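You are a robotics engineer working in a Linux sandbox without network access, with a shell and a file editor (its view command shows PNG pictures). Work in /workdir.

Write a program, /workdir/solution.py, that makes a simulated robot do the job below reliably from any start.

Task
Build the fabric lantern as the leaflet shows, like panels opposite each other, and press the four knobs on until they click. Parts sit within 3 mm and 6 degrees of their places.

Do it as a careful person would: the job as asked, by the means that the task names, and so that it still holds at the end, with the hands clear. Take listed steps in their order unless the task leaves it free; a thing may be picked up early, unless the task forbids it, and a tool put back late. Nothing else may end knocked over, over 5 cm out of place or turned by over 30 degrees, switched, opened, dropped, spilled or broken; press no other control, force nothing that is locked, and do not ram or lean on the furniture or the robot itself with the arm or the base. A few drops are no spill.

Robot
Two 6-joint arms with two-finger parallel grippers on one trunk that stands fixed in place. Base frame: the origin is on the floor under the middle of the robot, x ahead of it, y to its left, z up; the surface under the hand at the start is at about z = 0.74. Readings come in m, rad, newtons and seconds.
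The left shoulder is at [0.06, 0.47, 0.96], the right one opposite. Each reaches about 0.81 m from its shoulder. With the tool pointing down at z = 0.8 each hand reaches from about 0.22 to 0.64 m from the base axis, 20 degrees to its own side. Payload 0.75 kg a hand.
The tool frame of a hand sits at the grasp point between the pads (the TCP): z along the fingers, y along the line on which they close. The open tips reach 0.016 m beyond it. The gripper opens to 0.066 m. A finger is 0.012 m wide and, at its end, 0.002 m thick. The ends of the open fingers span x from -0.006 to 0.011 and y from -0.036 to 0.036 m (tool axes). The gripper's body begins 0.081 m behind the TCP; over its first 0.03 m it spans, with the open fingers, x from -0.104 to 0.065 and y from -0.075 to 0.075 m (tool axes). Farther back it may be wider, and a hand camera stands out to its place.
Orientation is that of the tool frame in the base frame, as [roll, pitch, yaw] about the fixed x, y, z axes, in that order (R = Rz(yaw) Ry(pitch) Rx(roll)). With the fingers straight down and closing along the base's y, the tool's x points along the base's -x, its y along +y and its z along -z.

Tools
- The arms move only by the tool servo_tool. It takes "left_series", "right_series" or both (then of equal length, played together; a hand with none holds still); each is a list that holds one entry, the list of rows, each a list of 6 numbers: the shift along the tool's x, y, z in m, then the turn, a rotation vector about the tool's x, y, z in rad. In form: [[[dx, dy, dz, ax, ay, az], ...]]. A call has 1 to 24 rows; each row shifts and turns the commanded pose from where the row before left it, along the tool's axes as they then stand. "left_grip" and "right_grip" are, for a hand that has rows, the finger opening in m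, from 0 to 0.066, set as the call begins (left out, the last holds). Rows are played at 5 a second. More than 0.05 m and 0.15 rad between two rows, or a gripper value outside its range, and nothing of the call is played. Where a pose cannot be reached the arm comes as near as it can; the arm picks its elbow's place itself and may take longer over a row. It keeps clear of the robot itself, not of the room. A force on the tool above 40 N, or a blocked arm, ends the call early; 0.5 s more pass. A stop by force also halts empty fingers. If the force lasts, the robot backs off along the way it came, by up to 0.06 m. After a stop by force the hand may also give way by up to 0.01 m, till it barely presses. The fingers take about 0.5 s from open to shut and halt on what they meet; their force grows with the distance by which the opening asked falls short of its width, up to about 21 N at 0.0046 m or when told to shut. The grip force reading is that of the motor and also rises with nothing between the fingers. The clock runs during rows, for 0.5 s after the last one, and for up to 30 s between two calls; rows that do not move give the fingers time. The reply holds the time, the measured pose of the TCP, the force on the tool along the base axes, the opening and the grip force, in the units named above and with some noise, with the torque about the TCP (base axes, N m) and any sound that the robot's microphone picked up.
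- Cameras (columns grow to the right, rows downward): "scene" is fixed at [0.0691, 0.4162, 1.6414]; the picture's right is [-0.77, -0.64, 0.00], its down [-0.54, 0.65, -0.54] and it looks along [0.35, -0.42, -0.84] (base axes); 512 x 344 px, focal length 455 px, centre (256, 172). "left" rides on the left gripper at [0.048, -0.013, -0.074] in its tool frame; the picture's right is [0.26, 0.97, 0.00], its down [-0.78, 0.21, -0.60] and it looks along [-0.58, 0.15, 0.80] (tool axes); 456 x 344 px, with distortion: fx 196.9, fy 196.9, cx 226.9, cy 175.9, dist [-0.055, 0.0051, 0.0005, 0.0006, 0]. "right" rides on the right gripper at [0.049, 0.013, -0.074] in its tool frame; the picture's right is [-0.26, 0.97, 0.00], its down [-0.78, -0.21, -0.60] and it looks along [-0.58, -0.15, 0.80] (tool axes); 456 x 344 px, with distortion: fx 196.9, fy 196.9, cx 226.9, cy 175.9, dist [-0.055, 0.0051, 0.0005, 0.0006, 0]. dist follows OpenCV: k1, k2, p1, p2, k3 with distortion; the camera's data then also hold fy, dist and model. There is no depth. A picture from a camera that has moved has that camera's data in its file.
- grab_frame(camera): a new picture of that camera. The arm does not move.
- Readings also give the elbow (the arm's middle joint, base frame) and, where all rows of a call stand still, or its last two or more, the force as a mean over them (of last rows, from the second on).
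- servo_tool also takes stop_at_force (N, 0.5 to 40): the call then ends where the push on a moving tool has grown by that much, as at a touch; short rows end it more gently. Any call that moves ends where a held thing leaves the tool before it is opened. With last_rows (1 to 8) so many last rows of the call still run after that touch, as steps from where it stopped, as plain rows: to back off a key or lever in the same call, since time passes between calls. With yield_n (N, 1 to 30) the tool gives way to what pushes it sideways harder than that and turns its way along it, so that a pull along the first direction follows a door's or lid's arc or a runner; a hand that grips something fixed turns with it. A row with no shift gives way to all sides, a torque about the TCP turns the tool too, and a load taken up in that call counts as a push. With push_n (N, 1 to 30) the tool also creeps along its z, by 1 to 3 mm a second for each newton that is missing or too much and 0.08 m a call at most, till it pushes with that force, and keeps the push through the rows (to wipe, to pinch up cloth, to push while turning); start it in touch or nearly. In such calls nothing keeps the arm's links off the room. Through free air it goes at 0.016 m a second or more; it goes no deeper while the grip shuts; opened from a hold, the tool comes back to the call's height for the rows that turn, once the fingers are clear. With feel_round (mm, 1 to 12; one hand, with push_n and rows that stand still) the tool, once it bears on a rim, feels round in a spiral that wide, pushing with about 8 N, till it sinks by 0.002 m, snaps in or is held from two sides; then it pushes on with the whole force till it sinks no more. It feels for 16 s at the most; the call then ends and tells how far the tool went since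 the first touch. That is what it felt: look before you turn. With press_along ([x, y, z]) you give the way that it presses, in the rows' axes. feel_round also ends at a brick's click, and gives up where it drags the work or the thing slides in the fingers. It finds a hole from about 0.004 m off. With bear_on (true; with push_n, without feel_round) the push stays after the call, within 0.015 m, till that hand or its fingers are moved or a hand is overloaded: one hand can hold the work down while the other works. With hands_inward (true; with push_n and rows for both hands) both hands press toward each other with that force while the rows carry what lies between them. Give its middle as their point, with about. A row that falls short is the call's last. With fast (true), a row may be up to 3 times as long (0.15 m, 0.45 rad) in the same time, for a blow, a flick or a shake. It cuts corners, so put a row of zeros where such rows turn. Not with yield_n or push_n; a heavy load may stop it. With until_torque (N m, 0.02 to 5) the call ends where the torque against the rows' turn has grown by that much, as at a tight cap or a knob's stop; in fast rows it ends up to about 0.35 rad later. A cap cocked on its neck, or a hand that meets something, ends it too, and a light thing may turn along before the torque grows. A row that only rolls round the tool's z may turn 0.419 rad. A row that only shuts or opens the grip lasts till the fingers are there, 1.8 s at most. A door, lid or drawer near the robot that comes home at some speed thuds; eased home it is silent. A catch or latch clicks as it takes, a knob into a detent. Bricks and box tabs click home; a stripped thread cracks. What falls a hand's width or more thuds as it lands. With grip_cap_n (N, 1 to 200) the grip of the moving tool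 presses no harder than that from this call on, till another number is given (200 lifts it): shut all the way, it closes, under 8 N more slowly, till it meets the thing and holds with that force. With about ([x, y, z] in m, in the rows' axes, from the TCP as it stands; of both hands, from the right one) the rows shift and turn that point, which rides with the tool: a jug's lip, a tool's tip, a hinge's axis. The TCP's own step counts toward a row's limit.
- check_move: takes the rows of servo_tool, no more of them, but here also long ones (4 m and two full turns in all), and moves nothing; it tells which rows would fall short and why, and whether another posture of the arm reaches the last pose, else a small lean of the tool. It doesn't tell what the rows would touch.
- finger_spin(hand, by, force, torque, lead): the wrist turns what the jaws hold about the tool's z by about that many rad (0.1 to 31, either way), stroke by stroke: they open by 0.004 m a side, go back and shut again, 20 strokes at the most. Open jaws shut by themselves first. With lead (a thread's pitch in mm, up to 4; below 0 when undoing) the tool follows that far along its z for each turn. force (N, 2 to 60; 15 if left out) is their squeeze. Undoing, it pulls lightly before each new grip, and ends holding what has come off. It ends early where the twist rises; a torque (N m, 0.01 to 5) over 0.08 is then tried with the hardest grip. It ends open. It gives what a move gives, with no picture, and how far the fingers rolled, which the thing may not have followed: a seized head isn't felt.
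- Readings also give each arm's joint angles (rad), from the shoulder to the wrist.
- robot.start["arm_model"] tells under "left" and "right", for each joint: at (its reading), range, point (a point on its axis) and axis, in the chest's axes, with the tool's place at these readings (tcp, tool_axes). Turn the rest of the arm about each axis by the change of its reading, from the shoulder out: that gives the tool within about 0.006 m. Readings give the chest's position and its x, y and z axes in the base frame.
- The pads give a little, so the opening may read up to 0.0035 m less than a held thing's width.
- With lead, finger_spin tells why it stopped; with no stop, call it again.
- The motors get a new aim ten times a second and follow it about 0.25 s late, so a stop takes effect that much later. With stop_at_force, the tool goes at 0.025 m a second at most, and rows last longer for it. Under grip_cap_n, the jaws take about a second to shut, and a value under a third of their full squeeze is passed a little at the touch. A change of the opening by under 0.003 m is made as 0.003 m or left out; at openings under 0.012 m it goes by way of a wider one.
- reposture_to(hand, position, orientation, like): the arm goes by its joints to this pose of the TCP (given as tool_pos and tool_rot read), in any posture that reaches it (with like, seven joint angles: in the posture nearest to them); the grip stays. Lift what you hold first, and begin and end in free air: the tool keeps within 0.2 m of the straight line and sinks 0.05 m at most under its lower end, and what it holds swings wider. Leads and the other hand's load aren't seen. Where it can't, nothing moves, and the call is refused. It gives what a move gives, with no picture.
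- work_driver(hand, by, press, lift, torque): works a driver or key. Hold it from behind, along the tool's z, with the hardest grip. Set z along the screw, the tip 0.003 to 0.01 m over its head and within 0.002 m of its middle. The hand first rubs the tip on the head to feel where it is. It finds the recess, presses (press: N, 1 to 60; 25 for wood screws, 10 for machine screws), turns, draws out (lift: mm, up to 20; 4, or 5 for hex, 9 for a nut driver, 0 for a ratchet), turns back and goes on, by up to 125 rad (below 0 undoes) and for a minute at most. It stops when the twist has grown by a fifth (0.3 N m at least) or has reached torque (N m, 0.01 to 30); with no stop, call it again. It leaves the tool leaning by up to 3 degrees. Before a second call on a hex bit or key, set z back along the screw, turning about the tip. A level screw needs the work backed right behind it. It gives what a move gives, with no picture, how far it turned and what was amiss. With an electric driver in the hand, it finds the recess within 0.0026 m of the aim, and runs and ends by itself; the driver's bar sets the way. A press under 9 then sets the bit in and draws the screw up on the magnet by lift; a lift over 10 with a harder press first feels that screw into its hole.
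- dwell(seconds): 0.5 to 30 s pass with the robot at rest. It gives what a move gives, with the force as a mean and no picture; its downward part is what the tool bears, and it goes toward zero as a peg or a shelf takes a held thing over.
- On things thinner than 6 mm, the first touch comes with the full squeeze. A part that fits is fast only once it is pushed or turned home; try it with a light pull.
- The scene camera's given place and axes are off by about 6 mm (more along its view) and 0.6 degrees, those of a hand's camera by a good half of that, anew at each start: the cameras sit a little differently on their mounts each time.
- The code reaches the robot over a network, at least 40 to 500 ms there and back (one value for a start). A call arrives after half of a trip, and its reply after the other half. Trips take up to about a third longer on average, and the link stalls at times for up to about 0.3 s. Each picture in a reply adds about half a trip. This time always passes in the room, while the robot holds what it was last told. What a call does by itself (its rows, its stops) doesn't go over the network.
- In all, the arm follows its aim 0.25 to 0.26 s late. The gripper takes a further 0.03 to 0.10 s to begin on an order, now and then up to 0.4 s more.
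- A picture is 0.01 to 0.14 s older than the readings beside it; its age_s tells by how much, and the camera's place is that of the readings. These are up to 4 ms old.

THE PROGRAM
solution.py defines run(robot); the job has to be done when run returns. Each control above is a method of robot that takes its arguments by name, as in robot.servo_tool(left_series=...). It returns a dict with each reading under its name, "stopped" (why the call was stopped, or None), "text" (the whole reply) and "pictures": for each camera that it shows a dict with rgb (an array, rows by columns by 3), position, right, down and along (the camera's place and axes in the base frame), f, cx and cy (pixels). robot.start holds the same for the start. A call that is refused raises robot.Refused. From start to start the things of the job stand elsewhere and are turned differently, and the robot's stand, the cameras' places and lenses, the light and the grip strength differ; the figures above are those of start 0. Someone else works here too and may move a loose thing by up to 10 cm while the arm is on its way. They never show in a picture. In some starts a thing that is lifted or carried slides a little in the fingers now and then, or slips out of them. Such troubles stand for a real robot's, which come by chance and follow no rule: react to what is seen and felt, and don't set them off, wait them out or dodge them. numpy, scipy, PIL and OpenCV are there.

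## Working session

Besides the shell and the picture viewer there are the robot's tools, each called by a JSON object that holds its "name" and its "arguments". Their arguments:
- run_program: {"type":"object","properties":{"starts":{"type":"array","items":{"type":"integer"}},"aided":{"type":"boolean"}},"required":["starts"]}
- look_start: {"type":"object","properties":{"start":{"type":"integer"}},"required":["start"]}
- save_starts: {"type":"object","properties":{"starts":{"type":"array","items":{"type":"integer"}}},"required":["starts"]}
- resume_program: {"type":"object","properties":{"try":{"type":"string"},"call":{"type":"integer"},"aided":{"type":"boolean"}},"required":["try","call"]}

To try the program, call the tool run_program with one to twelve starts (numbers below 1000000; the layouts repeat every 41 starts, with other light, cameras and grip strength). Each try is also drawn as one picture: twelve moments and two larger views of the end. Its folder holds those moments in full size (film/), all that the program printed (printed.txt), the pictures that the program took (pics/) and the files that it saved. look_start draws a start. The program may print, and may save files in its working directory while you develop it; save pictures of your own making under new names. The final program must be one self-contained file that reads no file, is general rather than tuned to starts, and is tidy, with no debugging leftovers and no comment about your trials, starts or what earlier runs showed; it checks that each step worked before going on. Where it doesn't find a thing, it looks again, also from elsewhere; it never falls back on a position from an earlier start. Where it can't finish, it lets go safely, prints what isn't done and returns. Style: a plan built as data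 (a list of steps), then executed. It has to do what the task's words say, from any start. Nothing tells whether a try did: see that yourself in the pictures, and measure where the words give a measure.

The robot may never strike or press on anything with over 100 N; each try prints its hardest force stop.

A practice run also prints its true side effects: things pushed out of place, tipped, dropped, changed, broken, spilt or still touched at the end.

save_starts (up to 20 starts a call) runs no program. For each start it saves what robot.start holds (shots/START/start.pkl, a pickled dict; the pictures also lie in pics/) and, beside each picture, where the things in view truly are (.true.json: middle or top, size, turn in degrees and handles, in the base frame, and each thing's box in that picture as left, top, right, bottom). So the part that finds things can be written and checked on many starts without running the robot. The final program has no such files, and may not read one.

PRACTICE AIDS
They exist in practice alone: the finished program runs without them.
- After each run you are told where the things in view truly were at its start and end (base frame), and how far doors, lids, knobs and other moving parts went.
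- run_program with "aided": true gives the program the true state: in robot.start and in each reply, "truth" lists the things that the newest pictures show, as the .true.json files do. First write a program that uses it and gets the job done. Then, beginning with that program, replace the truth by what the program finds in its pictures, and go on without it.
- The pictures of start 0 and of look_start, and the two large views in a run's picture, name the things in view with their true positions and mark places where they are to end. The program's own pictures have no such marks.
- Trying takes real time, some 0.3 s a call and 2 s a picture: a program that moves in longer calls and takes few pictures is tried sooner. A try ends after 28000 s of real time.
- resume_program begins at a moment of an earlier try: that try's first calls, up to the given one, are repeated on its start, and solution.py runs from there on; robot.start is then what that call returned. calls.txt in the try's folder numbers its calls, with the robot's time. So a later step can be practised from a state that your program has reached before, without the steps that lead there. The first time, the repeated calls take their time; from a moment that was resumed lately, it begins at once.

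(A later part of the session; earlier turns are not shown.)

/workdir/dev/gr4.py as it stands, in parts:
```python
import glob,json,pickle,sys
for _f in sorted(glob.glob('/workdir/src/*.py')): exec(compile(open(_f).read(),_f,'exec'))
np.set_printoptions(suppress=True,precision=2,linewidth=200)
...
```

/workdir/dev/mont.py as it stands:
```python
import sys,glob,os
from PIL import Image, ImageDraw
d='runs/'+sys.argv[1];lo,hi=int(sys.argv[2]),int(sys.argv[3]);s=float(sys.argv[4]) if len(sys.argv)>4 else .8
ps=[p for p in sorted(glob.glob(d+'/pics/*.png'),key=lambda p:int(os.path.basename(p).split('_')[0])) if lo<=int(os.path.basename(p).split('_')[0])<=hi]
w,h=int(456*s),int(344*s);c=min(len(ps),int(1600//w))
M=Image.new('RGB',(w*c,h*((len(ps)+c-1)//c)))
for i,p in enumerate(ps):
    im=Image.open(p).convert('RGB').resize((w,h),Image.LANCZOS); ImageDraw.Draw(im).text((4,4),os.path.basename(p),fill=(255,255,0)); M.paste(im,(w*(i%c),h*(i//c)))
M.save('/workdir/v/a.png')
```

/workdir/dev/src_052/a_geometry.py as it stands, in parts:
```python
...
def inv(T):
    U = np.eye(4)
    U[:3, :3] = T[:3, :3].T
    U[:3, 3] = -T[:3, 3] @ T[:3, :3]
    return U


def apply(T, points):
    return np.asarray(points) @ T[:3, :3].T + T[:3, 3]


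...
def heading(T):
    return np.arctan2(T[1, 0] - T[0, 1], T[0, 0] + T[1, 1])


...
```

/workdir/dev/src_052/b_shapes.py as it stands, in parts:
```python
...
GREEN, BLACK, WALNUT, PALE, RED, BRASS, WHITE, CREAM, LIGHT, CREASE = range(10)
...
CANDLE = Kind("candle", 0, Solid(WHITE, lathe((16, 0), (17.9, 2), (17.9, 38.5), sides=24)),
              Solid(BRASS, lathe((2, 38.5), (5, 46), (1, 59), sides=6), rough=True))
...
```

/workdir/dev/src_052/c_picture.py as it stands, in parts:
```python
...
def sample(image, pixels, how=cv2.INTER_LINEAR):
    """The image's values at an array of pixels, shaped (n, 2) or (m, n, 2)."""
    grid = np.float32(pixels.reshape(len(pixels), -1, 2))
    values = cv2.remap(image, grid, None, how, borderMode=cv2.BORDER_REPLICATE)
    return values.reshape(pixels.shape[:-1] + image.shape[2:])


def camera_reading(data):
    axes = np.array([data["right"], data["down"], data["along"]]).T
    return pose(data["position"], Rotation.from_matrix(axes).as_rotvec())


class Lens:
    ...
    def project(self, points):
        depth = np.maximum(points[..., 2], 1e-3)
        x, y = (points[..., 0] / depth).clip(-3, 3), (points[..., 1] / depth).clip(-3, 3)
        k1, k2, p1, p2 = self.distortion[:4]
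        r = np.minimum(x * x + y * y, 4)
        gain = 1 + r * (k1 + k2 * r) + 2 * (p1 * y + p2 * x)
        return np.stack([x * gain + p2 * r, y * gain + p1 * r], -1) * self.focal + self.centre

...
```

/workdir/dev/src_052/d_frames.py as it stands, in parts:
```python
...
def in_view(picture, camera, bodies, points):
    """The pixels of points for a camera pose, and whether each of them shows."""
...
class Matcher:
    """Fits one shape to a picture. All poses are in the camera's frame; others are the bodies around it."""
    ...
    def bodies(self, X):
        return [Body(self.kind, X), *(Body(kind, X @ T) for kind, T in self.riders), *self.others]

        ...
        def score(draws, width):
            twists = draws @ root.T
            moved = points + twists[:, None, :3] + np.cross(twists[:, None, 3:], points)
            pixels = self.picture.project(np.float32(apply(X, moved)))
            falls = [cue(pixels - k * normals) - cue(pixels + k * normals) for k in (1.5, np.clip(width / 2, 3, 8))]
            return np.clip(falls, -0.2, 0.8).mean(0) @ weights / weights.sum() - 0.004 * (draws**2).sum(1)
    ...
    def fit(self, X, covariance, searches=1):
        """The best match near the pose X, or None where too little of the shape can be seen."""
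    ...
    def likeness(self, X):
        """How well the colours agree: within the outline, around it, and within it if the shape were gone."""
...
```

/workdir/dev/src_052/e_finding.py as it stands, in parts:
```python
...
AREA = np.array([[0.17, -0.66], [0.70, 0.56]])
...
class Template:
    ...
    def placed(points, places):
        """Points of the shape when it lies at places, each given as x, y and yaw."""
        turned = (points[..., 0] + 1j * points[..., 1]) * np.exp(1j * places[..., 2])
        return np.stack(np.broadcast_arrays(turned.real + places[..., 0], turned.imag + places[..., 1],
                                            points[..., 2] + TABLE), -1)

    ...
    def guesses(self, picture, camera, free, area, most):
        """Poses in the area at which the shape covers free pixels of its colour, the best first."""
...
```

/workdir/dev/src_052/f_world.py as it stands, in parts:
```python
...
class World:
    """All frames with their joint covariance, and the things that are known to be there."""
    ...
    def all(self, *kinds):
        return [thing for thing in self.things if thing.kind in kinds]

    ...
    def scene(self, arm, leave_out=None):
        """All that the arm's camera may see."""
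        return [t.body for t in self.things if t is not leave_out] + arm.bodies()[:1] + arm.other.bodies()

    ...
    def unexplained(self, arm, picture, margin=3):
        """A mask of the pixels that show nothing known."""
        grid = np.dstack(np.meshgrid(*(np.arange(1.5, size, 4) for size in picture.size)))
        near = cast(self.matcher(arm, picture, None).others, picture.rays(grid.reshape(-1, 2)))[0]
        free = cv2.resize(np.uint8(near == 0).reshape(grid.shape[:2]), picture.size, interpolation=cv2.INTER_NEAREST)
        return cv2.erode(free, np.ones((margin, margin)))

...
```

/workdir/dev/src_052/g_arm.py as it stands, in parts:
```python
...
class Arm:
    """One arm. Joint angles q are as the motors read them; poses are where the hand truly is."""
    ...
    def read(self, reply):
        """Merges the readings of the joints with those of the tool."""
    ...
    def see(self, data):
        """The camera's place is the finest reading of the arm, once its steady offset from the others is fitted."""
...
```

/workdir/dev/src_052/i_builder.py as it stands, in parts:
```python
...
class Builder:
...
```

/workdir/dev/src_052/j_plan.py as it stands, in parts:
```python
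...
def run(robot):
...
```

```bash
cd /workdir; cp solution.py dev/final_052.py; python dev/mont.py 052_start252 0 42 0.7; cat src/c_picture.py; grep -n "^CANDLE" -A3 src/b_shapes.py
```

```text
# ---------------------------------------------------------------------------------------------- pictures

# Colours relative to the table, as logarithms of red / green, green / blue and brightness:
# the material, the means, the spreads, and the correlations of the pairs 0-1, 0-2 and 1-2.
COLOURS = [
    (GREEN, (0.001, 0.013, -0.19), (0.020, 0.022, 0.19), (0.24, -0.12, -0.47)),
    (GREEN, (0.002, -0.010, 0.05), (0.011, 0.016, 0.10), (-0.31, 0.21, -0.53)),
    (BLACK, (0.114, -0.037, -1.40), (0.030, 0.039, 0.22), (-0.14, -0.20, -0.24)),
    (WALNUT, (0.315, 0.082, -0.94), (0.058, 0.064, 0.29), (0.49, -0.27, -0.70)),
    (WALNUT, (0.305, 0.021, -0.57), (0.049, 0.056, 0.20), (0.91, -0.56, -0.62)),
    (PALE, (0.330, 0.298, -0.57), (0.032, 0.053, 0.24), (0.40, -0.47, -0.57)),
    (PALE, (0.348, 0.226, -0.26), (0.022, 0.030, 0.21), (0.37, -0.55, -0.12)),
    (RED, (0.925, -0.007, -0.68), (0.184, 0.069, 0.35), (0.30, -0.37, -0.86)),
    (RED, (1.449, 0.019, -1.50), (0.366, 0.101, 0.33), (-0.62, -0.74, 0.24)),
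    (BRASS, (0.360, 0.763, -0.39), (0.050, 0.100, 0.28), (0.89, -0.80, -0.73)),
    (BRASS, (0.435, 1.164, -1.05), (0.155, 0.384, 0.37), (0.89, -0.78, -0.75)),
    (WHITE, (0.124, 0.011, 0.13), (0.017, 0.049, 0.31), (-0.46, 0.46, -0.92)),
    (CREAM, (0.251, 0.152, -0.58), (0.050, 0.049, 0.24), (0.74, -0.63, -0.67)),
]
# In grey levels: what is added to calm the grain of dark pixels, and what is too dark or too bright for the table.
HAZE, DIM, GLARE = 6, 70, 240
DISTORTION = (-0.055, 0.0051, 0.0005, 0.0006, 0)
STEPS = np.arange(-9, 9.1, 0.5)


def blur(image, sigma):
    return cv2.GaussianBlur(image, (0, 0), sigma)


def sample(image, pixels, how=cv2.INTER_LINEAR):
    """The image's values at an array of pixels, shaped (n, 2) or (m, n, 2)."""
    grid = np.float32(pixels.reshape(len(pixels), -1, 2))
    values = cv2.remap(image, grid, None, how, borderMode=cv2.BORDER_REPLICATE)
    return values.reshape(pixels.shape[:-1] + image.shape[2:])


def camera_reading(data):
    axes = np.array([data["right"], data["down"], data["along"]]).T
    return pose(data["position"], Rotation.from_matrix(axes).as_rotvec())


class Lens:
    def __init__(self, data):
        self.size = np.array(np.shape(data["rgb"])[1::-1])
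        self.focal, self.centre = data["f"], np.array([data["cx"], data["cy"]]) - 0.5
        self.distortion = np.array(data.get("dist", DISTORTION), float)

    def project(self, points):
        depth = np.maximum(points[..., 2], 1e-3)
        x, y = (points[..., 0] / depth).clip(-3, 3), (points[..., 1] / depth).clip(-3, 3)
        k1, k2, p1, p2 = self.distortion[:4]
        r = np.minimum(x * x + y * y, 4)
        gain = 1 + r * (k1 + k2 * r) + 2 * (p1 * y + p2 * x)
        return np.stack([x * gain + p2 * r, y * gain + p1 * r], -1) * self.focal + self.centre

    def rays(self, pixels):
        rays = np.ones((len(pixels), 3))
        rays[:, :2] = (pixels - self.centre) / self.focal
        for _ in range(5):
            rays[:, :2] += (pixels - self.project(rays)) * 1.08 / self.focal
        return rays

    def shows(self, pixels, border=3):
        return np.all((pixels > border) & (pixels < self.size - 1 - border), -1)


def colour_of_table(data):
    """How a camera renders the table: the commonest hue in a picture of the table's middle."""
    middle = list(itertools.product(np.linspace(0.3, 0.55, 25), np.linspace(-0.5, 0.4, 80), [TABLE]))
    lens = Lens(data)
    pixels = lens.project(apply(inv(camera_reading(data)), middle))
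    colours = sample(blur(np.float32(data["rgb"]), 1.5) + HAZE, pixels[lens.shows(pixels)])
    colours = colours[colours[:, 1] > DIM]
    hues = np.diff(np.log(colours))
    alike = cdist(hues, hues) < 0.04
    return np.median(colours[alike[alike.sum(1).argmax()]], 0)


class Picture(Lens):
    """A picture with its lens and, in cues, a map for each material of how much a pixel looks like it.

    LIGHT is the brightness, which falls into a hole. A CREASE may be darker on either side, so its map is blank.
    """

    def __init__(self, data, table_colour):
        super().__init__(data)
        self.rgb = blur(np.float32(data["rgb"]), 0.7)
        colour = blur(self.rgb, 0.5) + HAZE
        red, green, blue = cv2.split(colour / table_colour)
        greenish = (green > 0.935 * red) & (green > 0.91 * blue) & (colour[..., 1] > DIM)
        if greenish.mean() > 0.04:
            table_colour = np.median(colour[greenish], 0)
        red, green, blue = cv2.split(np.log(colour / table_colour))
        features = np.dstack([red - green, green - blue, (red + green + blue) / 3])
        odds = np.zeros((LIGHT, *red.shape), np.float32)
        for material, mean, spreads, (ab, ac, bc) in COLOURS:
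            root = np.linalg.cholesky(np.array([[1, ab, ac], [ab, 1, bc], [ac, bc, 1]]) * np.outer(spreads, spreads))
            off = cv2.transform(features - np.float32(mean), np.linalg.inv(root))
            odds[material] += (1 + cv2.transform(off * off, np.ones((1, 3))) / 7) ** -5 / np.prod(np.diag(root))
        odds[GREEN] *= self.rgb[..., 0] < GLARE
        self.cues = np.concatenate([odds / (odds.sum(0) + 1e-9), features[None, ..., 2], 0 * odds[:1]])

    def cue(self, materials, pixels):
        """The value of each pixel in the map of its own material."""
        pixels = pixels.clip(0, self.size - 1)
        pixels[..., 1] += self.size[1] * materials
        return sample(self.cues.reshape(-1, self.size[0]), pixels)

    def edges_across(self, pixels, normals, materials):
        """For each of the STEPS along each normal: the exact offset of an edge there, how sure it is
        that there is one, and by how much the likeness to the material falls across it."""
        steps = np.arange(STEPS[0] - 2, STEPS[-1] + 2.1, 0.5)
        line = pixels[:, None] + steps[:, None] * normals[:, None]
        along = normals[:, None, ::-1] * [1, -1]
        left, middle, right = (sample(self.rgb, line + k * along, cv2.INTER_CUBIC) for k in (-1.2, 0, 1.2))
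        colour = (left + middle + right) / 3
        slope = norm(colour[:, 4:-2] - colour[:, 2:-4], axis=2)
        before, here, after = slope[:, :-2], slope[:, 1:-1], slope[:, 2:]
        contrast = (here**2 - 0.5 * ((left - right)[:, 4:-4] ** 2).sum(2)).clip(0)
        cue = self.cue(materials[:, None], line)
        green = sample(self.cues[GREEN], line) * (materials[:, None] < LIGHT)
        fall, greening = cue[:, :-8] - cue[:, 8:], green[:, 8:] - green[:, :-8]
        sure = contrast / (contrast + 30) * (0.65 + fall + greening).clip(0, 1) * ((here >= before) & (here > after))
        bend = np.minimum(before - 2 * here + after, -1e-6)
        return (STEPS + 0.25 * ((before - after) / bend).clip(-1, 1), sure,
                np.maximum(fall, greening * (cue.max(1)[:, None] > 0.3)))
108:CANDLE = Kind("candle", 0, Solid(WHITE, lathe((16, 0), (17.9, 2), (17.9, 38.5), sides=24)),
109-              Solid(BRASS, lathe((2, 38.5), (5, 46), (1, 59), sides=6), rough=True))
110-KNOB = Kind("knob", 0, Solid(RED, lathe((10, 0), (10.8, 2), (10.8, 14), (6, 17), (1, 18)),
111-                             holes=[lathe((4.5, 0), (4.5, 12), sides=8)]))
```

View /workdir/v/a.png

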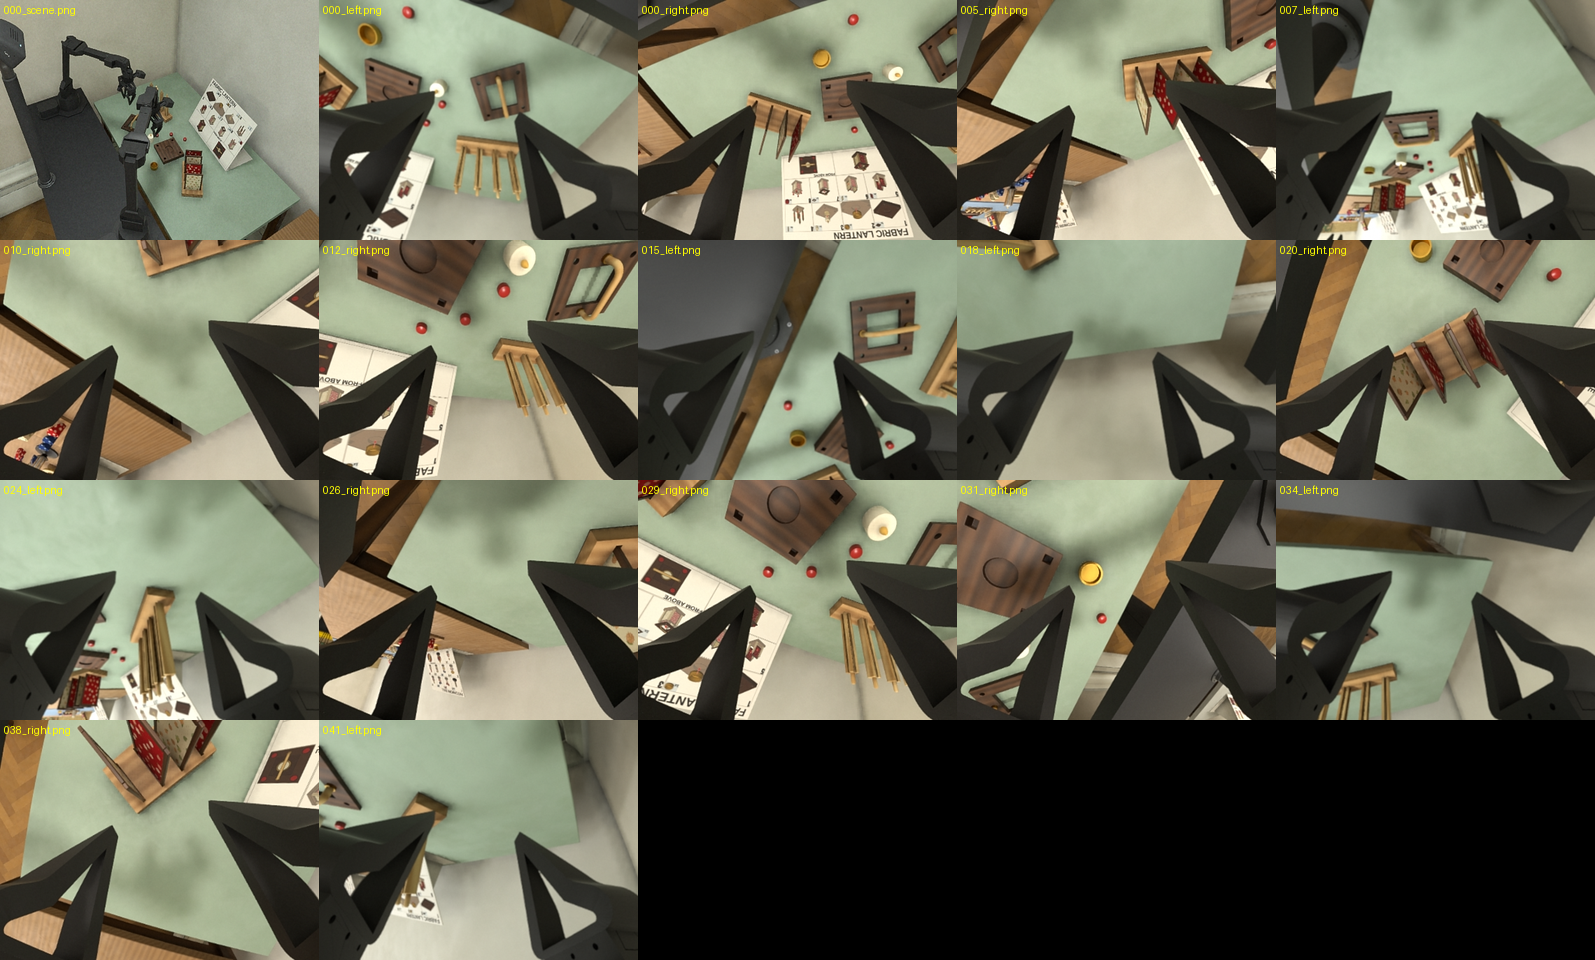

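{"name": "save_starts", "arguments": {"starts": [252]}}

```text
shots/252: start.pkl, pics/000_scene.true.json, pics/000_right.true.json, pics/000_left.true.json
```

```bash
cd /workdir; cat > dev/pr.py <<'EOF'
# picture-only replay of the first pictures of any run
import glob,json,pickle,sys,os
for _f in sorted(glob.glob(os.environ.get('SRC','/workdir/src')+'/*.py')): exec(compile(open(_f).read(),_f,'exec'))
np.set_printoptions(suppress=True,precision=2,linewidth=200)
def load(p):
    j=json.load(open(p[:-3]+'json'));j['rgb']=cv2.imread(p)[...,::-1].copy();return j
def pics(run): return sorted(glob.glob('/workdir/runs/%s/pics/*t.png'%run),key=lambda p:int(p.split('/')[-1].split('_')[0]))
Arm.take_command=lambda a:None;cur=['start']
def replay(run,n,hook=None):
    class R: start=pickle.load(open('/workdir/shots/%s/start.pkl'%run.split('start')[1],'rb'))
    ps=pics(run)
    for p in ps[:2]: R.start['pictures'][p.split('_')[-1][:-4]]=load(p)
    b=Builder(R);A={a.name:a for a in b.arms}
    for p in ps[2:n]:
        j=load(p);a=A[p.split('_')[-1][:-4]];cur[0]=p.split('/')[-1];a.reading=camera_reading(j)@inv(a.mount);a.see(j)
        if hook and hook(b,a): break
    return b
EOF
cat > dev/c252.py <<'EOF'
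exec(open('dev/pr.py').read())
import inspect
ad=World.admit;fit=Matcher.fit;L=[];crops=[]
def f(s,*a):
    m=fit(s,*a);L[:]=s,m;return m
Matcher.fit=f
def admit(s,arm,p,kind,T):
    r=ad(s,arm,p,kind,T)
    if kind is CANDLE and L[1]:
        m=L[1];print(cur[0],T[:2,3],r,'q %.2f colour %.2f share %.2f'%(m.quality,m.colour,m.share),np.array(L[0].likeness(m.pose)))
    return r
World.admit=admit
def hook(b,a):
    p=a.picture;px,sh=in_view(p,a.camera.pose,a.bodies()[:1],np.array([[.42,.041,.77]]))
    if sh[0] and len(crops)<14:
        c=lambda im:cv2.resize(cv2.getRectSubPix(np.uint8(np.clip(im,0,255)),(70,70),tuple(map(float,px[0]))),(120,120))
        im=np.vstack([c(p.rgb[...,::-1].copy()),c(255*np.dstack([p.cues[WHITE],p.cues[GREEN],p.cues[CREAM]]))]);cv2.putText(im,cur[0][:5],(2,12),0,.4,(0,0,255));crops.append(im)
    return b.world.all(CANDLE) and b.world.all(CANDLE)[0].sightings>1
replay('052_start252',80,hook);cv2.imwrite('v/b.png',np.hstack(crops))
EOF
python dev/c252.py
```

```text
start [0.7  0.01] False q 0.09 colour 0.00 share 1.00 [0.35 0.58 0.59]
start [0.7  0.02] False q 0.20 colour 0.14 share 1.00 [0.32 0.67 0.63]
start [0.41 0.04] False q 0.88 colour 0.87 share 0.87 [0.73 0.96 0.07]
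start [ 0.69 -0.19] False q 0.17 colour 0.04 share 1.00 [0.4  0.52 0.51]
start [ 0.69 -0.14] False q 0.12 colour 0.04 share 1.00 [0.35 0.47 0.56]
start [ 0.69 -0.12] False q 0.12 colour 0.00 share 1.00 [0.38 0.46 0.52]
005_right.png [ 0.64 -0.47] False q 0.40 colour 0.41 share 0.57 [0.22 0.98 0.51]
007_left.png [ 0.68 -0.07] False q 0.07 colour 0.00 share 1.00 [0.47 0.37 0.46]
007_left.png [ 0.68 -0.09] False q 0.05 colour 0.00 share 1.00 [0.46 0.4  0.48]
007_left.png [ 0.65 -0.25] False q 0.01 colour 0.00 share 1.00 [0.33 0.58 0.61]
010_right.png [ 0.69 -0.31] False q 0.46 colour 0.25 share 0.48 [0.76 0.4  0.12]
010_right.png [ 0.69 -0.32] False q 0.39 colour 0.38 share 0.45 [0.86 0.43 0.03]
010_right.png [ 0.69 -0.27] False q 0.13 colour 0.04 share 0.86 [0.16 0.54 0.41]
012_right.png [ 0.69 -0.15] False q 0.10 colour 0.00 share 1.00 [0.33 0.54 0.58]
012_right.png [ 0.68 -0.18] False q 0.14 colour 0.00 share 1.00 [0.3  0.45 0.65]
012_right.png [0.7  0.02] False q 0.20 colour 0.09 share 1.00 [0.35 0.59 0.58]
015_left.png [ 0.34 -0.13] False q 0.14 colour 0.00 share 0.86 [0.04 0.93 0.87]
015_left.png [0.54 0.15] False q 0.11 colour 0.00 share 1.00 [0.03 1.   0.89]
015_left.png [0.52 0.28] False q 0.10 colour 0.00 share 0.55 [0.03 1.   0.9 ]
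018_left.png [0.25 0.43] False q 0.07 colour 0.02 share 1.00 [0.46 0.47 0.42]
018_left.png [0.25 0.44] False q 0.09 colour 0.07 share 1.00 [0.63 0.4  0.26]
018_left.png [0.25 0.44] False q 0.07 colour 0.03 share 1.00 [0.67 0.35 0.22]
020_right.png [ 0.68 -0.35] False q 0.48 colour 0.31 share 0.62 [0.81 0.84 0.1 ]
020_right.png [ 0.69 -0.36] False q 0.43 colour 0.47 share 0.62 [0.9  0.8  0.01]
020_right.png [ 0.68 -0.35] False q 0.31 colour 0.24 share 0.71 [0.45 0.79 0.48]
024_left.png [ 0.68 -0.13] False q 0.00 colour 0.00 share 0.86 [0.35 0.43 0.56]
024_left.png [ 0.68 -0.26] False q 0.11 colour 0.06 share 1.00 [0.3  0.63 0.6 ]
024_left.png [ 0.69 -0.14] False q 0.25 colour 0.05 share 0.87 [0.65 0.41 0.28]
026_right.png [ 0.52 -0.64] False q 0.17 colour 0.00 share 1.00 [0.01 0.39 0.68]
026_right.png [ 0.6  -0.64] False q 0.07 colour 0.00 share 1.00 [0.02 0.48 0.76]
029_right.png [0.7  0.01] False q 0.15 colour 0.09 share 1.00 [0.38 0.71 0.56]
029_right.png [ 0.68 -0.16] False q 0.10 colour 0.00 share 1.00 [0.3  0.54 0.64]
029_right.png [ 0.7  -0.02] False q 0.13 colour 0.00 share 1.00 [0.5  0.41 0.43]
031_right.png [0.25 0.03] False q 0.18 colour 0.13 share 1.00 [0.33 0.46 0.49]
031_right.png [0.25 0.1 ] False q 0.09 colour 0.03 share 1.00 [0.41 0.42 0.41]
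031_right.png [0.24 0.1 ] False q 0.16 colour 0.13 share 1.00 [0.41 0.44 0.47]
034_left.png [0.62 0.52] False q 0.07 colour 0.05 share 1.00 [0.3  0.48 0.56]
034_left.png [0.6  0.52] False q 0.09 colour 0.03 share 1.00 [0.33 0.47 0.5 ]
034_left.png [0.62 0.51] False q 0.06 colour 0.03 share 1.00 [0.3  0.49 0.58]
038_right.png [ 0.7  -0.21] False q 0.16 colour 0.09 share 1.00 [0.54 0.41 0.29]
038_right.png [ 0.7  -0.22] False q 0.17 colour 0.09 share 1.00 [0.53 0.45 0.29]
038_right.png [ 0.69 -0.3 ] False q 0.07 colour 0.00 share 0.83 [0.47 0.61 0.4 ]
041_left.png [0.55 0.35] False q 0.16 colour 0.06 share 0.96 [0.01 0.99 0.93]
041_left.png [0.48 0.24] False q 0.08 colour 0.00 share 0.65 [0.01 0.99 0.9 ]
044_left.png [ 0.69 -0.07] False q 0.13 colour 0.07 share 0.95 [0.35 0.47 0.57]
044_left.png [ 0.69 -0.02] False q 0.13 colour 0.06 share 1.00 [0.28 0.52 0.64]
044_left.png [0.42 0.05] False q 0.87 colour 0.85 share 1.00 [0.74 0.98 0.07]
046_right.png [ 0.67 -0.36] False q 0.14 colour 0.06 share 1.00 [0.45 0.49 0.45]
046_right.png [ 0.66 -0.35] False q 0.26 colour 0.03 share 1.00 [0.8  0.29 0.11]
046_right.png [ 0.68 -0.36] False q 0.25 colour 0.27 share 1.00 [0.83 0.32 0.06]
049_left.png [0.63 0.51] False q 0.07 colour 0.00 share 1.00 [0.35 0.46 0.57]
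049_left.png [0.66 0.51] False q 0.12 colour 0.00 share 1.00 [0.39 0.46 0.53]
049_left.png [0.61 0.51] False q 0.09 colour 0.03 share 1.00 [0.29 0.45 0.63]
056_right.png [0.7  0.49] False q 0.01 colour 0.00 share 1.00 [0.6  0.33 0.34]
056_right.png [0.7  0.44] False q 0.17 colour 0.00 share 1.00 [0.18 0.5  0.79]
056_right.png [0.26 0.02] False q 0.15 colour 0.13 share 1.00 [0.44 0.45 0.49]
058_left.png [ 0.7  -0.11] False q 0.08 colour 0.00 share 1.00 [0.51 0.49 0.45]
058_left.png [ 0.7  -0.16] False q 0.06 colour 0.00 share 1.00 [0.5  0.37 0.43]
058_left.png [ 0.69 -0.18] False q 0.06 colour 0.00 share 1.00 [0.52 0.44 0.42]
061_right.png [ 0.7  -0.01] False q 0.12 colour 0.05 share 1.00 [0.45 0.57 0.45]
061_right.png [ 0.69 -0.02] False q 0.12 colour 0.00 share 1.00 [0.28 0.52 0.63]
061_right.png [ 0.66 -0.37] False q 0.17 colour 0.08 share 0.80 [0.57 0.43 0.35]
063_left.png [0.7  0.06] False q 0.13 colour 0.07 share 0.61 [0.2  0.59 0.75]
063_left.png [0.64 0.25] False q 0.06 colour 0.05 share 0.29 [0.22 0.93 0.65]
068_left.png [ 0.7  -0.06] False q 0.07 colour 0.07 share 1.00 [0.42 0.27 0.51]
068_left.png [ 0.66 -0.56] False q 0.01 colour 0.00 share 1.00 [0.08 0.52 0.87]
068_left.png [0.7 0. ] False q 0.12 colour 0.07 share 1.00 [0.51 0.44 0.42]
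071_right.png [ 0.67 -0.3 ] False q 0.14 colour 0.09 share 1.00 [0.39 0.65 0.57]
071_right.png [ 0.67 -0.19] False q 0.19 colour 0.08 share 0.86 [0.41 0.43 0.53]
071_right.png [ 0.67 -0.29] False q 0.14 colour 0.06 share 1.00 [0.35 0.44 0.6 ]
073_left.png [0.69 0.02] False q 0.10 colour 0.00 share 1.00 [0.5  0.4  0.45]
073_left.png [ 0.69 -0.11] False q 0.17 colour 0.00 share 1.00 [0.48 0.36 0.47]
073_left.png [0.68 0.01] False q 0.15 colour 0.00 share 1.00 [0.44 0.42 0.49]
076_left.png [ 0.67 -0.28] False q 0.09 colour 0.04 share 0.92 [0.37 0.69 0.56]
076_left.png [0.43 0.04] False q 0.71 colour 0.67 share 0.91 [0.8  0.99 0.09]
076_left.png [ 0.69 -0.1 ] False q 0.06 colour 0.00 share 0.86 [0.38 0.66 0.53]
078_left.png [ 0.65 -0.27] False q 0.14 colour 0.03 share 0.95 [0.31 0.63 0.64]
078_left.png [ 0.65 -0.27] False q 0.14 colour 0.03 share 0.92 [0.33 0.7  0.6 ]
078_left.png [ 0.64 -0.26] False q 0.21 colour 0.00 share 0.95 [0.21 0.67 0.73]
081_right.png [ 0.69 -0.36] False q 0.22 colour 0.10 share 1.00 [0.66 0.38 0.16]
081_right.png [ 0.7  -0.17] False q 0.13 colour 0.03 share 1.00 [0.58 0.38 0.34]
081_right.png [ 0.7  -0.19] False q 0.20 colour 0.03 share 1.00 [0.71 0.33 0.19]
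083_left.png [ 0.69 -0.09] False q 0.22 colour 0.00 share 0.80 [0.54 0.25 0.37]
083_left.png [ 0.68 -0.07] False q 0.09 colour 0.00 share 0.74 [0.31 0.28 0.61]
083_left.png [ 0.69 -0.11] False q 0.11 colour 0.00 share 0.76 [0.63 0.22 0.28]
086_right.png [0.26 0.03] False q 0.11 colour 0.10 share 1.00 [0.38 0.44 0.57]
086_right.png [0.26 0.08] False q 0.10 colour 0.00 share 1.00 [0.35 0.47 0.57]
086_right.png [0.26 0.05] False q 0.11 colour 0.00 share 1.00 [0.42 0.46 0.51]
088_left.png [0.43 0.05] False q 0.74 colour 0.71 share 1.00 [0.77 0.98 0.13]
088_left.png [0.43 0.07] False q 0.70 colour 0.66 share 1.00 [0.77 0.99 0.11]
088_left.png [ 0.3  -0.54] False q 0.43 colour 0.15 share 1.00 [0.1  0.47 0.73]
091_left.png [ 0.68 -0.  ] False q 0.09 colour 0.00 share 0.74 [0.27 0.82 0.68]
091_left.png [0.68 0.  ] False q 0.07 colour 0.00 share 0.72 [0.3  0.84 0.63]
091_left.png [ 0.67 -0.03] False q 0.11 colour 0.00 share 0.69 [0.24 0.85 0.71]
093_left.png [0.66 0.02] False q 0.12 colour 0.05 share 0.91 [0.19 0.34 0.76]
093_left.png [0.41 0.11] False q 0.86 colour 0.86 share 0.93 [0.76 0.9  0.14]
093_left.png [0.66 0.01] False q 0.19 colour 0.11 share 0.88 [0.17 0.39 0.77]
095_left.png [0.7  0.04] False q 0.08 colour 0.00 share 1.00 [0.26 0.57 0.68]
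095_left.png [ 0.7  -0.05] False q 0.13 colour 0.03 share 1.00 [0.31 0.41 0.62]
095_left.png [0.7  0.02] False q 0.11 colour 0.07 share 1.00 [0.36 0.54 0.57]
098_right.png [0.26 0.07] False q 0.19 colour 0.03 share 1.00 [0.32 0.44 0.62]
098_right.png [0.26 0.08] False q 0.11 colour 0.00 share 1.00 [0.41 0.45 0.55]
098_right.png [0.69 0.44] False q 0.11 colour 0.00 share 0.94 [0.17 0.7  0.81]
102_right.png [ 0.66 -0.36] False q 0.18 colour 0.09 share 0.89 [0.39 0.58 0.51]
102_right.png [ 0.68 -0.37] False q 0.23 colour 0.26 share 1.00 [0.84 0.37 0.03]
102_right.png [ 0.66 -0.36] False q 0.18 colour 0.10 share 0.87 [0.31 0.62 0.61]
104_right.png [ 0.68 -0.36] False q 0.14 colour 0.09 share 1.00 [0.55 0.51 0.34]
104_right.png [ 0.68 -0.36] False q 0.16 colour 0.04 share 1.00 [0.48 0.48 0.42]
104_right.png [ 0.69 -0.14] False q 0.10 colour 0.10 share 1.00 [0.4  0.42 0.51]
107_left.png [ 0.67 -0.27] False q 0.17 colour 0.00 share 1.00 [0.51 0.4  0.23]
107_left.png [ 0.68 -0.15] False q 0.06 colour 0.00 share 1.00 [0.49 0.32 0.38]
107_left.png [ 0.67 -0.08] False q 0.07 colour 0.00 share 1.00 [0.35 0.4  0.54]
109_left.png [0.42 0.09] False q 0.35 colour 0.23 share 0.65 [0.16 0.93 0.83]
109_left.png [0.43 0.54] False q 0.12 colour 0.10 share 1.00 [0.4  0.55 0.48]
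109_left.png [0.37 0.54] False q 0.11 colour 0.11 share 1.00 [0.42 0.54 0.45]
112_right.png [0.26 0.08] False q 0.15 colour 0.00 share 1.00 [0.37 0.49 0.59]
112_right.png [0.7  0.44] False q 0.13 colour 0.00 share 1.00 [0.19 0.65 0.8 ]
112_right.png [0.26 0.09] False q 0.12 colour 0.01 share 1.00 [0.49 0.48 0.47]
114_right.png [ 0.69 -0.11] False q 0.16 colour 0.09 share 1.00 [0.48 0.37 0.43]
114_right.png [ 0.66 -0.32] False q 0.13 colour 0.09 share 0.93 [0.5  0.71 0.43]
114_right.png [ 0.68 -0.15] False q 0.11 colour 0.00 share 1.00 [0.37 0.43 0.56]
116_left.png [0.28 0.07] False q 0.05 colour 0.00 share 0.93 [0.08 0.41 0.61]
116_left.png [0.28 0.15] False q 0.06 colour 0.00 share 1.00 [0.06 0.48 0.65]
116_left.png [0.29 0.32] False q 0.19 colour 0.00 share 1.00 [0.06 0.47 0.63]
119_right.png [ 0.32 -0.57] False q 0.14 colour 0.00 share 1.00 [0.03 0.46 0.79]
119_right.png [ 0.28 -0.57] False q 0.20 colour 0.00 share 1.00 [0.03 0.5  0.85]
119_right.png [ 0.26 -0.57] False q 0.16 colour 0.00 share 1.00 [0.05 0.43 0.81]
121_left.png [0.65 0.04] False q 0.15 colour 0.11 share 0.81 [0.31 0.28 0.59]
121_left.png [0.65 0.04] False q 0.15 colour 0.11 share 0.81 [0.27 0.29 0.64]
121_left.png [0.68 0.02] False q 0.11 colour 0.12 share 0.72 [0.57 0.32 0.34]
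126_right.png [ 0.55 -0.66] False q 0.14 colour 0.00 share 1.00 [0.01 0.38 0.49]
128_right.png [ 0.44 -0.01] False q 0.37 colour 0.13 share 0.64 [0.4  0.63 0.44]
128_right.png [ 0.68 -0.35] False q 0.22 colour 0.19 share 1.00 [0.7  0.51 0.1 ]
128_right.png [ 0.7  -0.14] False q 0.11 colour 0.04 share 0.79 [0.52 0.58 0.34]
132_right.png [ 0.44 -0.58] False q 0.15 colour 0.00 share 1.00 [0.05 0.52 0.78]
132_right.png [ 0.29 -0.57] False q 0.17 colour 0.00 share 1.00 [0.04 0.58 0.83]
132_right.png [ 0.39 -0.57] False q 0.16 colour 0.00 share 1.00 [0.04 0.54 0.81]
135_right.png [0.35 0.48] False q 0.03 colour 0.00 share 1.00 [0.41 0.41 0.55]
135_right.png [0.52 0.49] False q 0.01 colour 0.00 share 1.00 [0.66 0.35 0.26]
135_right.png [0.36 0.44] False q 0.15 colour 0.00 share 1.00 [0.28 0.41 0.69]
138_left.png [0.7  0.03] False q 0.13 colour 0.00 share 1.00 [0.5  0.41 0.41]
138_left.png [ 0.69 -0.1 ] False q 0.09 colour 0.00 share 1.00 [0.46 0.4  0.43]
138_left.png [0.69 0.01] False q 0.09 colour 0.00 share 1.00 [0.44 0.34 0.47]
140_right.png [0.25 0.04] False q 0.20 colour 0.13 share 1.00 [0.36 0.48 0.56]
140_right.png [ 0.25 -0.05] False q 0.22 colour 0.03 share 0.88 [0.35 0.43 0.54]
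140_right.png [0.25 0.03] False q 0.13 colour 0.00 share 1.00 [0.35 0.49 0.55]
142_left.png [ 0.67 -0.15] False q 0.11 colour 0.00 share 1.00 [0.46 0.39 0.38]
142_left.png [ 0.65 -0.28] False q 0.13 colour 0.03 share 1.00 [0.37 0.4  0.53]
142_left.png [ 0.68 -0.13] False q 0.04 colour 0.00 share 1.00 [0.47 0.31 0.35]
144_right.png [0.42 0.49] False q 0.04 colour 0.00 share 1.00 [0.6  0.38 0.34]
144_right.png [0.45 0.49] False q 0.03 colour 0.00 share 1.00 [0.49 0.42 0.45]
144_right.png [0.43 0.47] False q 0.05 colour 0.00 share 1.00 [0.37 0.48 0.59]
147_left.png [ 0.65 -0.26] False q 0.04 colour 0.04 share 1.00 [0.43 0.44 0.46]
147_left.png [ 0.64 -0.24] False q 0.04 colour 0.04 share 1.00 [0.26 0.41 0.64]
147_left.png [ 0.67 -0.29] False q 0.13 colour 0.08 share 1.00 [0.54 0.41 0.29]
149_right.png [0.7  0.01] False q 0.10 colour 0.00 share 1.00 [0.42 0.45 0.51]
149_right.png [ 0.67 -0.32] False q 0.17 colour 0.09 share 1.00 [0.47 0.59 0.46]
149_right.png [ 0.69 -0.02] False q 0.12 colour 0.03 share 1.00 [0.42 0.44 0.52]
151_right.png [ 0.68 -0.31] False q 0.12 colour 0.06 share 1.00 [0.4  0.4  0.51]
151_right.png [ 0.68 -0.32] False q 0.10 colour 0.00 share 1.00 [0.4  0.56 0.52]
151_right.png [ 0.69 -0.14] False q 0.11 colour 0.00 share 1.00 [0.39 0.41 0.55]
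153_left.png [0.42 0.07] False q 0.16 colour 0.13 share 1.00 [0.33 0.9  0.63]
153_left.png [0.44 0.53] False q 0.11 colour 0.10 share 1.00 [0.43 0.22 0.11]
153_left.png [0.42 0.08] False q 0.21 colour 0.12 share 0.98 [0.18 0.75 0.81]
156_right.png [ 0.66 -0.29] False q 0.17 colour 0.10 share 1.00 [0.28 0.49 0.66]
156_right.png [ 0.66 -0.3 ] False q 0.21 colour 0.15 share 1.00 [0.32 0.66 0.61]
156_right.png [ 0.66 -0.29] False q 0.18 colour 0.10 share 1.00 [0.29 0.5  0.64]
159_right.png [0.45 0.49] False q 0.06 colour 0.00 share 1.00 [0.43 0.38 0.54]
159_right.png [0.47 0.47] False q 0.14 colour 0.00 share 1.00 [0.24 0.53 0.73]
159_right.png [0.48 0.49] False q 0.00 colour 0.00 share 1.00 [0.47 0.42 0.49]
161_left.png [ 0.68 -0.1 ] False q 0.11 colour 0.00 share 1.00 [0.45 0.44 0.45]
161_left.png [ 0.68 -0.13] False q 0.13 colour 0.00 share 1.00 [0.45 0.34 0.47]
161_left.png [ 0.68 -0.08] False q 0.13 colour 0.06 share 1.00 [0.41 0.39 0.48]
164_right.png [ 0.68 -0.37] False q 0.15 colour 0.09 share 1.00 [0.45 0.45 0.45]
164_right.png [ 0.69 -0.22] False q 0.09 colour 0.06 share 1.00 [0.41 0.4  0.48]
164_right.png [ 0.67 -0.36] False q 0.14 colour 0.05 share 1.00 [0.42 0.46 0.46]
166_left.png [ 0.69 -0.1 ] False q 0.04 colour 0.00 share 1.00 [0.36 0.45 0.54]
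166_left.png [ 0.69 -0.17] False q 0.08 colour 0.03 share 1.00 [0.48 0.37 0.4 ]
166_left.png [ 0.69 -0.14] False q 0.04 colour 0.00 share 1.00 [0.27 0.49 0.64]
168_left.png [ 0.64 -0.3 ] False q 0.13 colour 0.00 share 0.63 [0.08 0.89 0.87]
168_left.png [ 0.64 -0.3 ] False q 0.11 colour 0.00 share 0.64 [0.16 0.96 0.78]
168_left.png [ 0.34 -0.54] False q 0.39 colour 0.08 share 1.00 [0.04 0.53 0.84]
170_left.png [0.64 0.5 ] False q 0.01 colour 0.00 share 1.00 [0.5  0.33 0.43]
170_left.png [0.59 0.5 ] False q 0.00 colour 0.00 share 1.00 [0.47 0.47 0.46]
170_left.png [0.69 0.5 ] False q 0.02 colour 0.00 share 1.00 [0.41 0.38 0.53]
173_left.png [0.43 0.06] False q 0.71 colour 0.67 share 1.00 [0.72 0.99 0.11]
173_left.png [ 0.7  -0.09] False q 0.16 colour 0.09 share 1.00 [0.44 0.44 0.47]
173_left.png [ 0.7  -0.13] False q 0.06 colour 0.03 share 1.00 [0.41 0.41 0.5 ]
175_left.png [0.44 0.06] False q 0.24 colour 0.19 share 1.00 [0.5  0.81 0.44]
175_left.png [ 0.7  -0.17] False q 0.10 colour 0.06 share 0.68 [0.43 0.51 0.48]
175_left.png [ 0.68 -0.28] False q 0.11 colour 0.08 share 1.00 [0.35 0.57 0.55]
177_left.png [ 0.7  -0.14] False q 0.06 colour 0.03 share 1.00 [0.5  0.5  0.41]
177_left.png [ 0.7  -0.16] False q 0.14 colour 0.00 share 1.00 [0.53 0.47 0.39]
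177_left.png [ 0.7  -0.11] False q 0.05 colour 0.00 share 1.00 [0.47 0.49 0.46]
179_left.png [ 0.68 -0.28] False q 0.10 colour 0.05 share 1.00 [0.36 0.6  0.55]
179_left.png [0.43 0.06] False q 0.25 colour 0.22 share 1.00 [0.34 0.89 0.61]
179_left.png [ 0.68 -0.27] False q 0.13 colour 0.04 share 1.00 [0.31 0.6  0.61]
181_left.png [ 0.68 -0.08] False q 0.11 colour 0.06 share 1.00 [0.43 0.36 0.46]
181_left.png [ 0.68 -0.11] False q 0.10 colour 0.00 share 1.00 [0.43 0.39 0.47]
181_left.png [ 0.68 -0.13] False q 0.06 colour 0.00 share 1.00 [0.41 0.32 0.51]
184_left.png [ 0.64 -0.24] False q 0.12 colour 0.04 share 1.00 [0.3  0.63 0.64]
184_left.png [ 0.66 -0.26] False q 0.05 colour 0.04 share 1.00 [0.46 0.52 0.45]
184_left.png [ 0.63 -0.23] False q 0.17 colour 0.00 share 1.00 [0.26 0.67 0.67]
186_right.png [ 0.7  -0.38] False q 0.02 colour 0.00 share 0.33 [0.14 1.   0.77]
188_left.png [0.7  0.03] False q 0.18 colour 0.10 share 1.00 [0.33 0.7  0.6 ]
188_left.png [ 0.68 -0.17] False q 0.07 colour 0.00 share 1.00 [0.47 0.38 0.46]
188_left.png [ 0.67 -0.28] False q 0.13 colour 0.06 share 1.00 [0.27 0.58 0.67]
190_left.png [0.41 0.07] False q 0.18 colour 0.13 share 1.00 [0.43 0.94 0.54]
190_left.png [0.41 0.07] False q 0.22 colour 0.20 share 1.00 [0.4  0.89 0.57]
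190_left.png [0.41 0.54] False q 0.15 colour 0.16 share 1.00 [0.46 0.3  0.12]
193_left.png [0.41 0.52] False q 0.03 colour 0.00 share 0.93 [0.44 0.41 0.3 ]
193_left.png [0.69 0.51] False q 0.07 colour 0.03 share 1.00 [0.3  0.4  0.51]
193_left.png [0.66 0.52] False q 0.03 colour 0.00 share 1.00 [0.3  0.4  0.45]
195_right.png [ 0.28 -0.61] False q 0.14 colour 0.00 share 1.00 [0.04 0.49 0.68]
195_right.png [ 0.28 -0.59] False q 0.09 colour 0.00 share 1.00 [0.02 0.45 0.64]
195_right.png [ 0.28 -0.62] False q 0.15 colour 0.00 share 1.00 [0.04 0.44 0.67]
197_left.png [0.43 0.04] True q 0.89 colour 0.87 share 1.00 [0.81 0.96 0.03]
```

View /workdir/v/b.png

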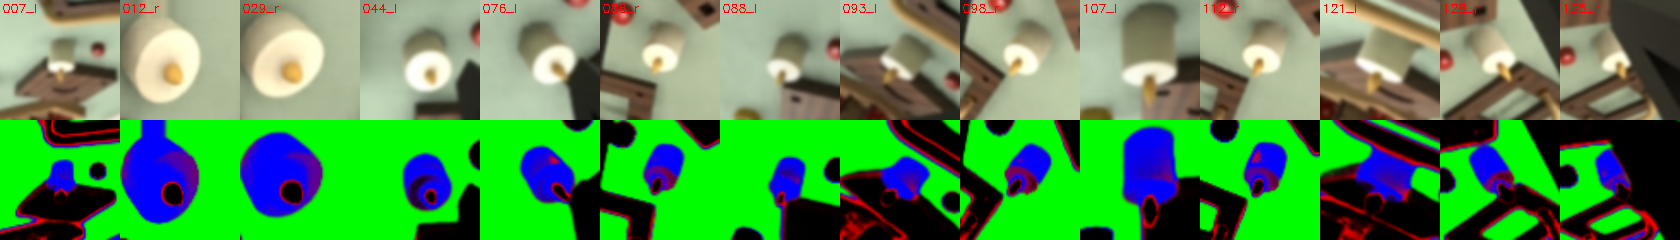

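```bash
cd /workdir; cat > dev/c252b.py <<'EOF'
exec(open('dev/pr.py').read())
def hook(b,a):
    p=a.picture;px,sh=in_view(p,a.camera.pose,b.world.scene(a),np.array([[.42,.041,.779]]))
    if sh[0]:
        t=next(t for t in b.world.templates if t.kind is CANDLE);free=b.world.unexplained(a,p)
        P=np.array([(x,y,0) for x in np.arange(.39,.45,.002) for y in np.arange(.01,.08,.002)]);s=t.score(p,a.camera.pose,free,AREA,P)
        pix=p.project(apply(inv(a.camera.pose),t.placed(t.points,P[s.argmax()][None])))
        G=list(t.guesses(p,a.camera.pose,free,AREA,12));gs=t.score(p,a.camera.pose,free,AREA,np.array([[*T[:2,3],heading(T)] for T in G]))
        n=((p.cues[WHITE]>.6)&free&cv2.dilate(np.uint8(p.cues[GREEN] > 0.6), np.ones((21, 21)))).sum()
        print(cur[0],P[s.argmax()][:2],'true %.2f'%s.max(),'white %.2f'%sample(p.cues[WHITE],pix[48:]).mean(),'free %.2f'%sample(free,pix).mean(),sample(p.rgb,pix[48:]).mean(0).round(),n,'rank',[i for i,T in enumerate(G) if norm(T[:2,3]-[.42,.041])<.03],gs[:4])
replay('052_start252',50,hook)
EOF
python dev/c252b.py
```

```text
007_left.png [0.41 0.08] true 0.76 white 0.73 free 0.62 [151. 153. 118.] 1086 rank [] [0.98 0.98 0.98 0.97]
012_right.png [0.43 0.03] true 0.82 white 0.80 free 1.00 [230. 216. 173.] 3314 rank [4, 11] [0.97 0.97 0.97 0.96]
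029_right.png [0.43 0.03] true 0.89 white 0.77 free 1.00 [241. 231. 190.] 4095 rank [6] [0.98 0.98 0.97 0.97]
044_left.png [0.42 0.04] true 0.87 white 0.73 free 1.00 [237. 237. 215.] 1730 rank [2, 6, 8] [0.95 0.94 0.89 0.93]
076_left.png [0.42 0.04] true 0.84 white 0.78 free 0.93 [238. 236. 212.] 2280 rank [3] [0.96 0.9  0.91 0.91]
086_right.png [0.44 0.01] true 0.80 white 0.76 free 0.88 [174. 168. 136.] 2803 rank [] [0.95 0.94 0.95 0.91]
088_left.png [0.43 0.04] true 0.85 white 0.80 free 0.90 [199. 197. 170.] 694 rank [0, 1, 2, 9] [0.92 0.89 0.84 0.72]
093_left.png [0.41 0.08] true 0.52 white 0.70 free 0.33 [132. 132. 100.] 459 rank [] [0.92 0.88 0.92 0.89]
098_right.png [0.44 0.01] true 0.80 white 0.78 free 0.83 [178. 171. 138.] 2923 rank [] [0.98 0.96 0.98 0.97]
107_left.png [0.42 0.08] true 0.82 white 0.69 free 0.93 [133. 136. 105.] 2138 rank [] [0.96 0.96 0.95 0.95]
112_right.png [0.43 0.03] true 0.81 white 0.64 free 1.00 [234. 228. 195.] 3699 rank [] [0.98 0.96 0.97 0.98]
121_left.png [0.4  0.01] true 0.46 white 0.01 free 0.33 [133. 124. 103.] 490 rank [] [0.88 0.87 0.85 0.76]
128_right.png [0.43 0.01] true 0.73 white 0.73 free 0.79 [202. 196. 162.] 3116 rank [] [0.9  0.86 0.83 0.83]
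```

{"name": "save_starts", "arguments": {"starts": [239,240,241,242,243,244,245,246,247,248,249,250,251,253,254,255,256,310,274,275]}}

```text
shots/239: start.pkl, pics/000_scene.true.json, pics/000_right.true.json, pics/000_left.true.json
shots/240: start.pkl, pics/000_scene.true.json, pics/000_right.true.json, pics/000_left.true.json
shots/241: start.pkl, pics/000_scene.true.json, pics/000_right.true.json, pics/000_left.true.json
shots/242: start.pkl, pics/000_scene.true.json, pics/000_right.true.json, pics/000_left.true.json
shots/243: start.pkl, pics/000_scene.true.json, pics/000_right.true.json, pics/000_left.true.json
shots/244: start.pkl, pics/000_scene.true.json, pics/000_right.true.json, pics/000_left.true.json
shots/245: start.pkl, pics/000_scene.true.json, pics/000_right.true.json, pics/000_left.true.json
shots/246: start.pkl, pics/000_scene.true.json, pics/000_right.true.json, pics/000_left.true.json
shots/247: start.pkl, pics/000_scene.true.json, pics/000_right.true.json, pics/000_left.true.json
shots/248: start.pkl, pics/000_scene.true.json, pics/000_right.true.json, pics/000_left.true.json
shots/249: start.pkl, pics/000_scene.true.json, pics/000_right.true.json, pics/000_left.true.json
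shots/250: start.pkl, pics/000_scene.true.json, pics/000_right.true.json, pics/000_left.true.json
shots/251: start.pkl, pics/000_scene.true.json, pics/000_right.true.json, pics/000_left.true.json
shots/253: start.pkl, pics/000_scene.true.json, pics/000_right.true.json, pics/000_left.true.json
shots/254: start.pkl, pics/000_scene.true.json, pics/000_right.true.json, pics/000_left.true.json
shots/255: start.pkl, pics/000_scene.true.json, pics/000_right.true.json, pics/000_left.true.json
shots/256: start.pkl, pics/000_scene.true.json, pics/000_right.true.json, pics/000_left.true.json
shots/310: start.pkl, pics/000_scene.true.json, pics/000_right.true.json, pics/000_left.true.json
shots/274: start.pkl, pics/000_scene.true.json, pics/000_right.true.json, pics/000_left.true.json
shots/275: start.pkl, pics/000_scene.true.json, pics/000_right.true.json, pics/000_left.true.json
```

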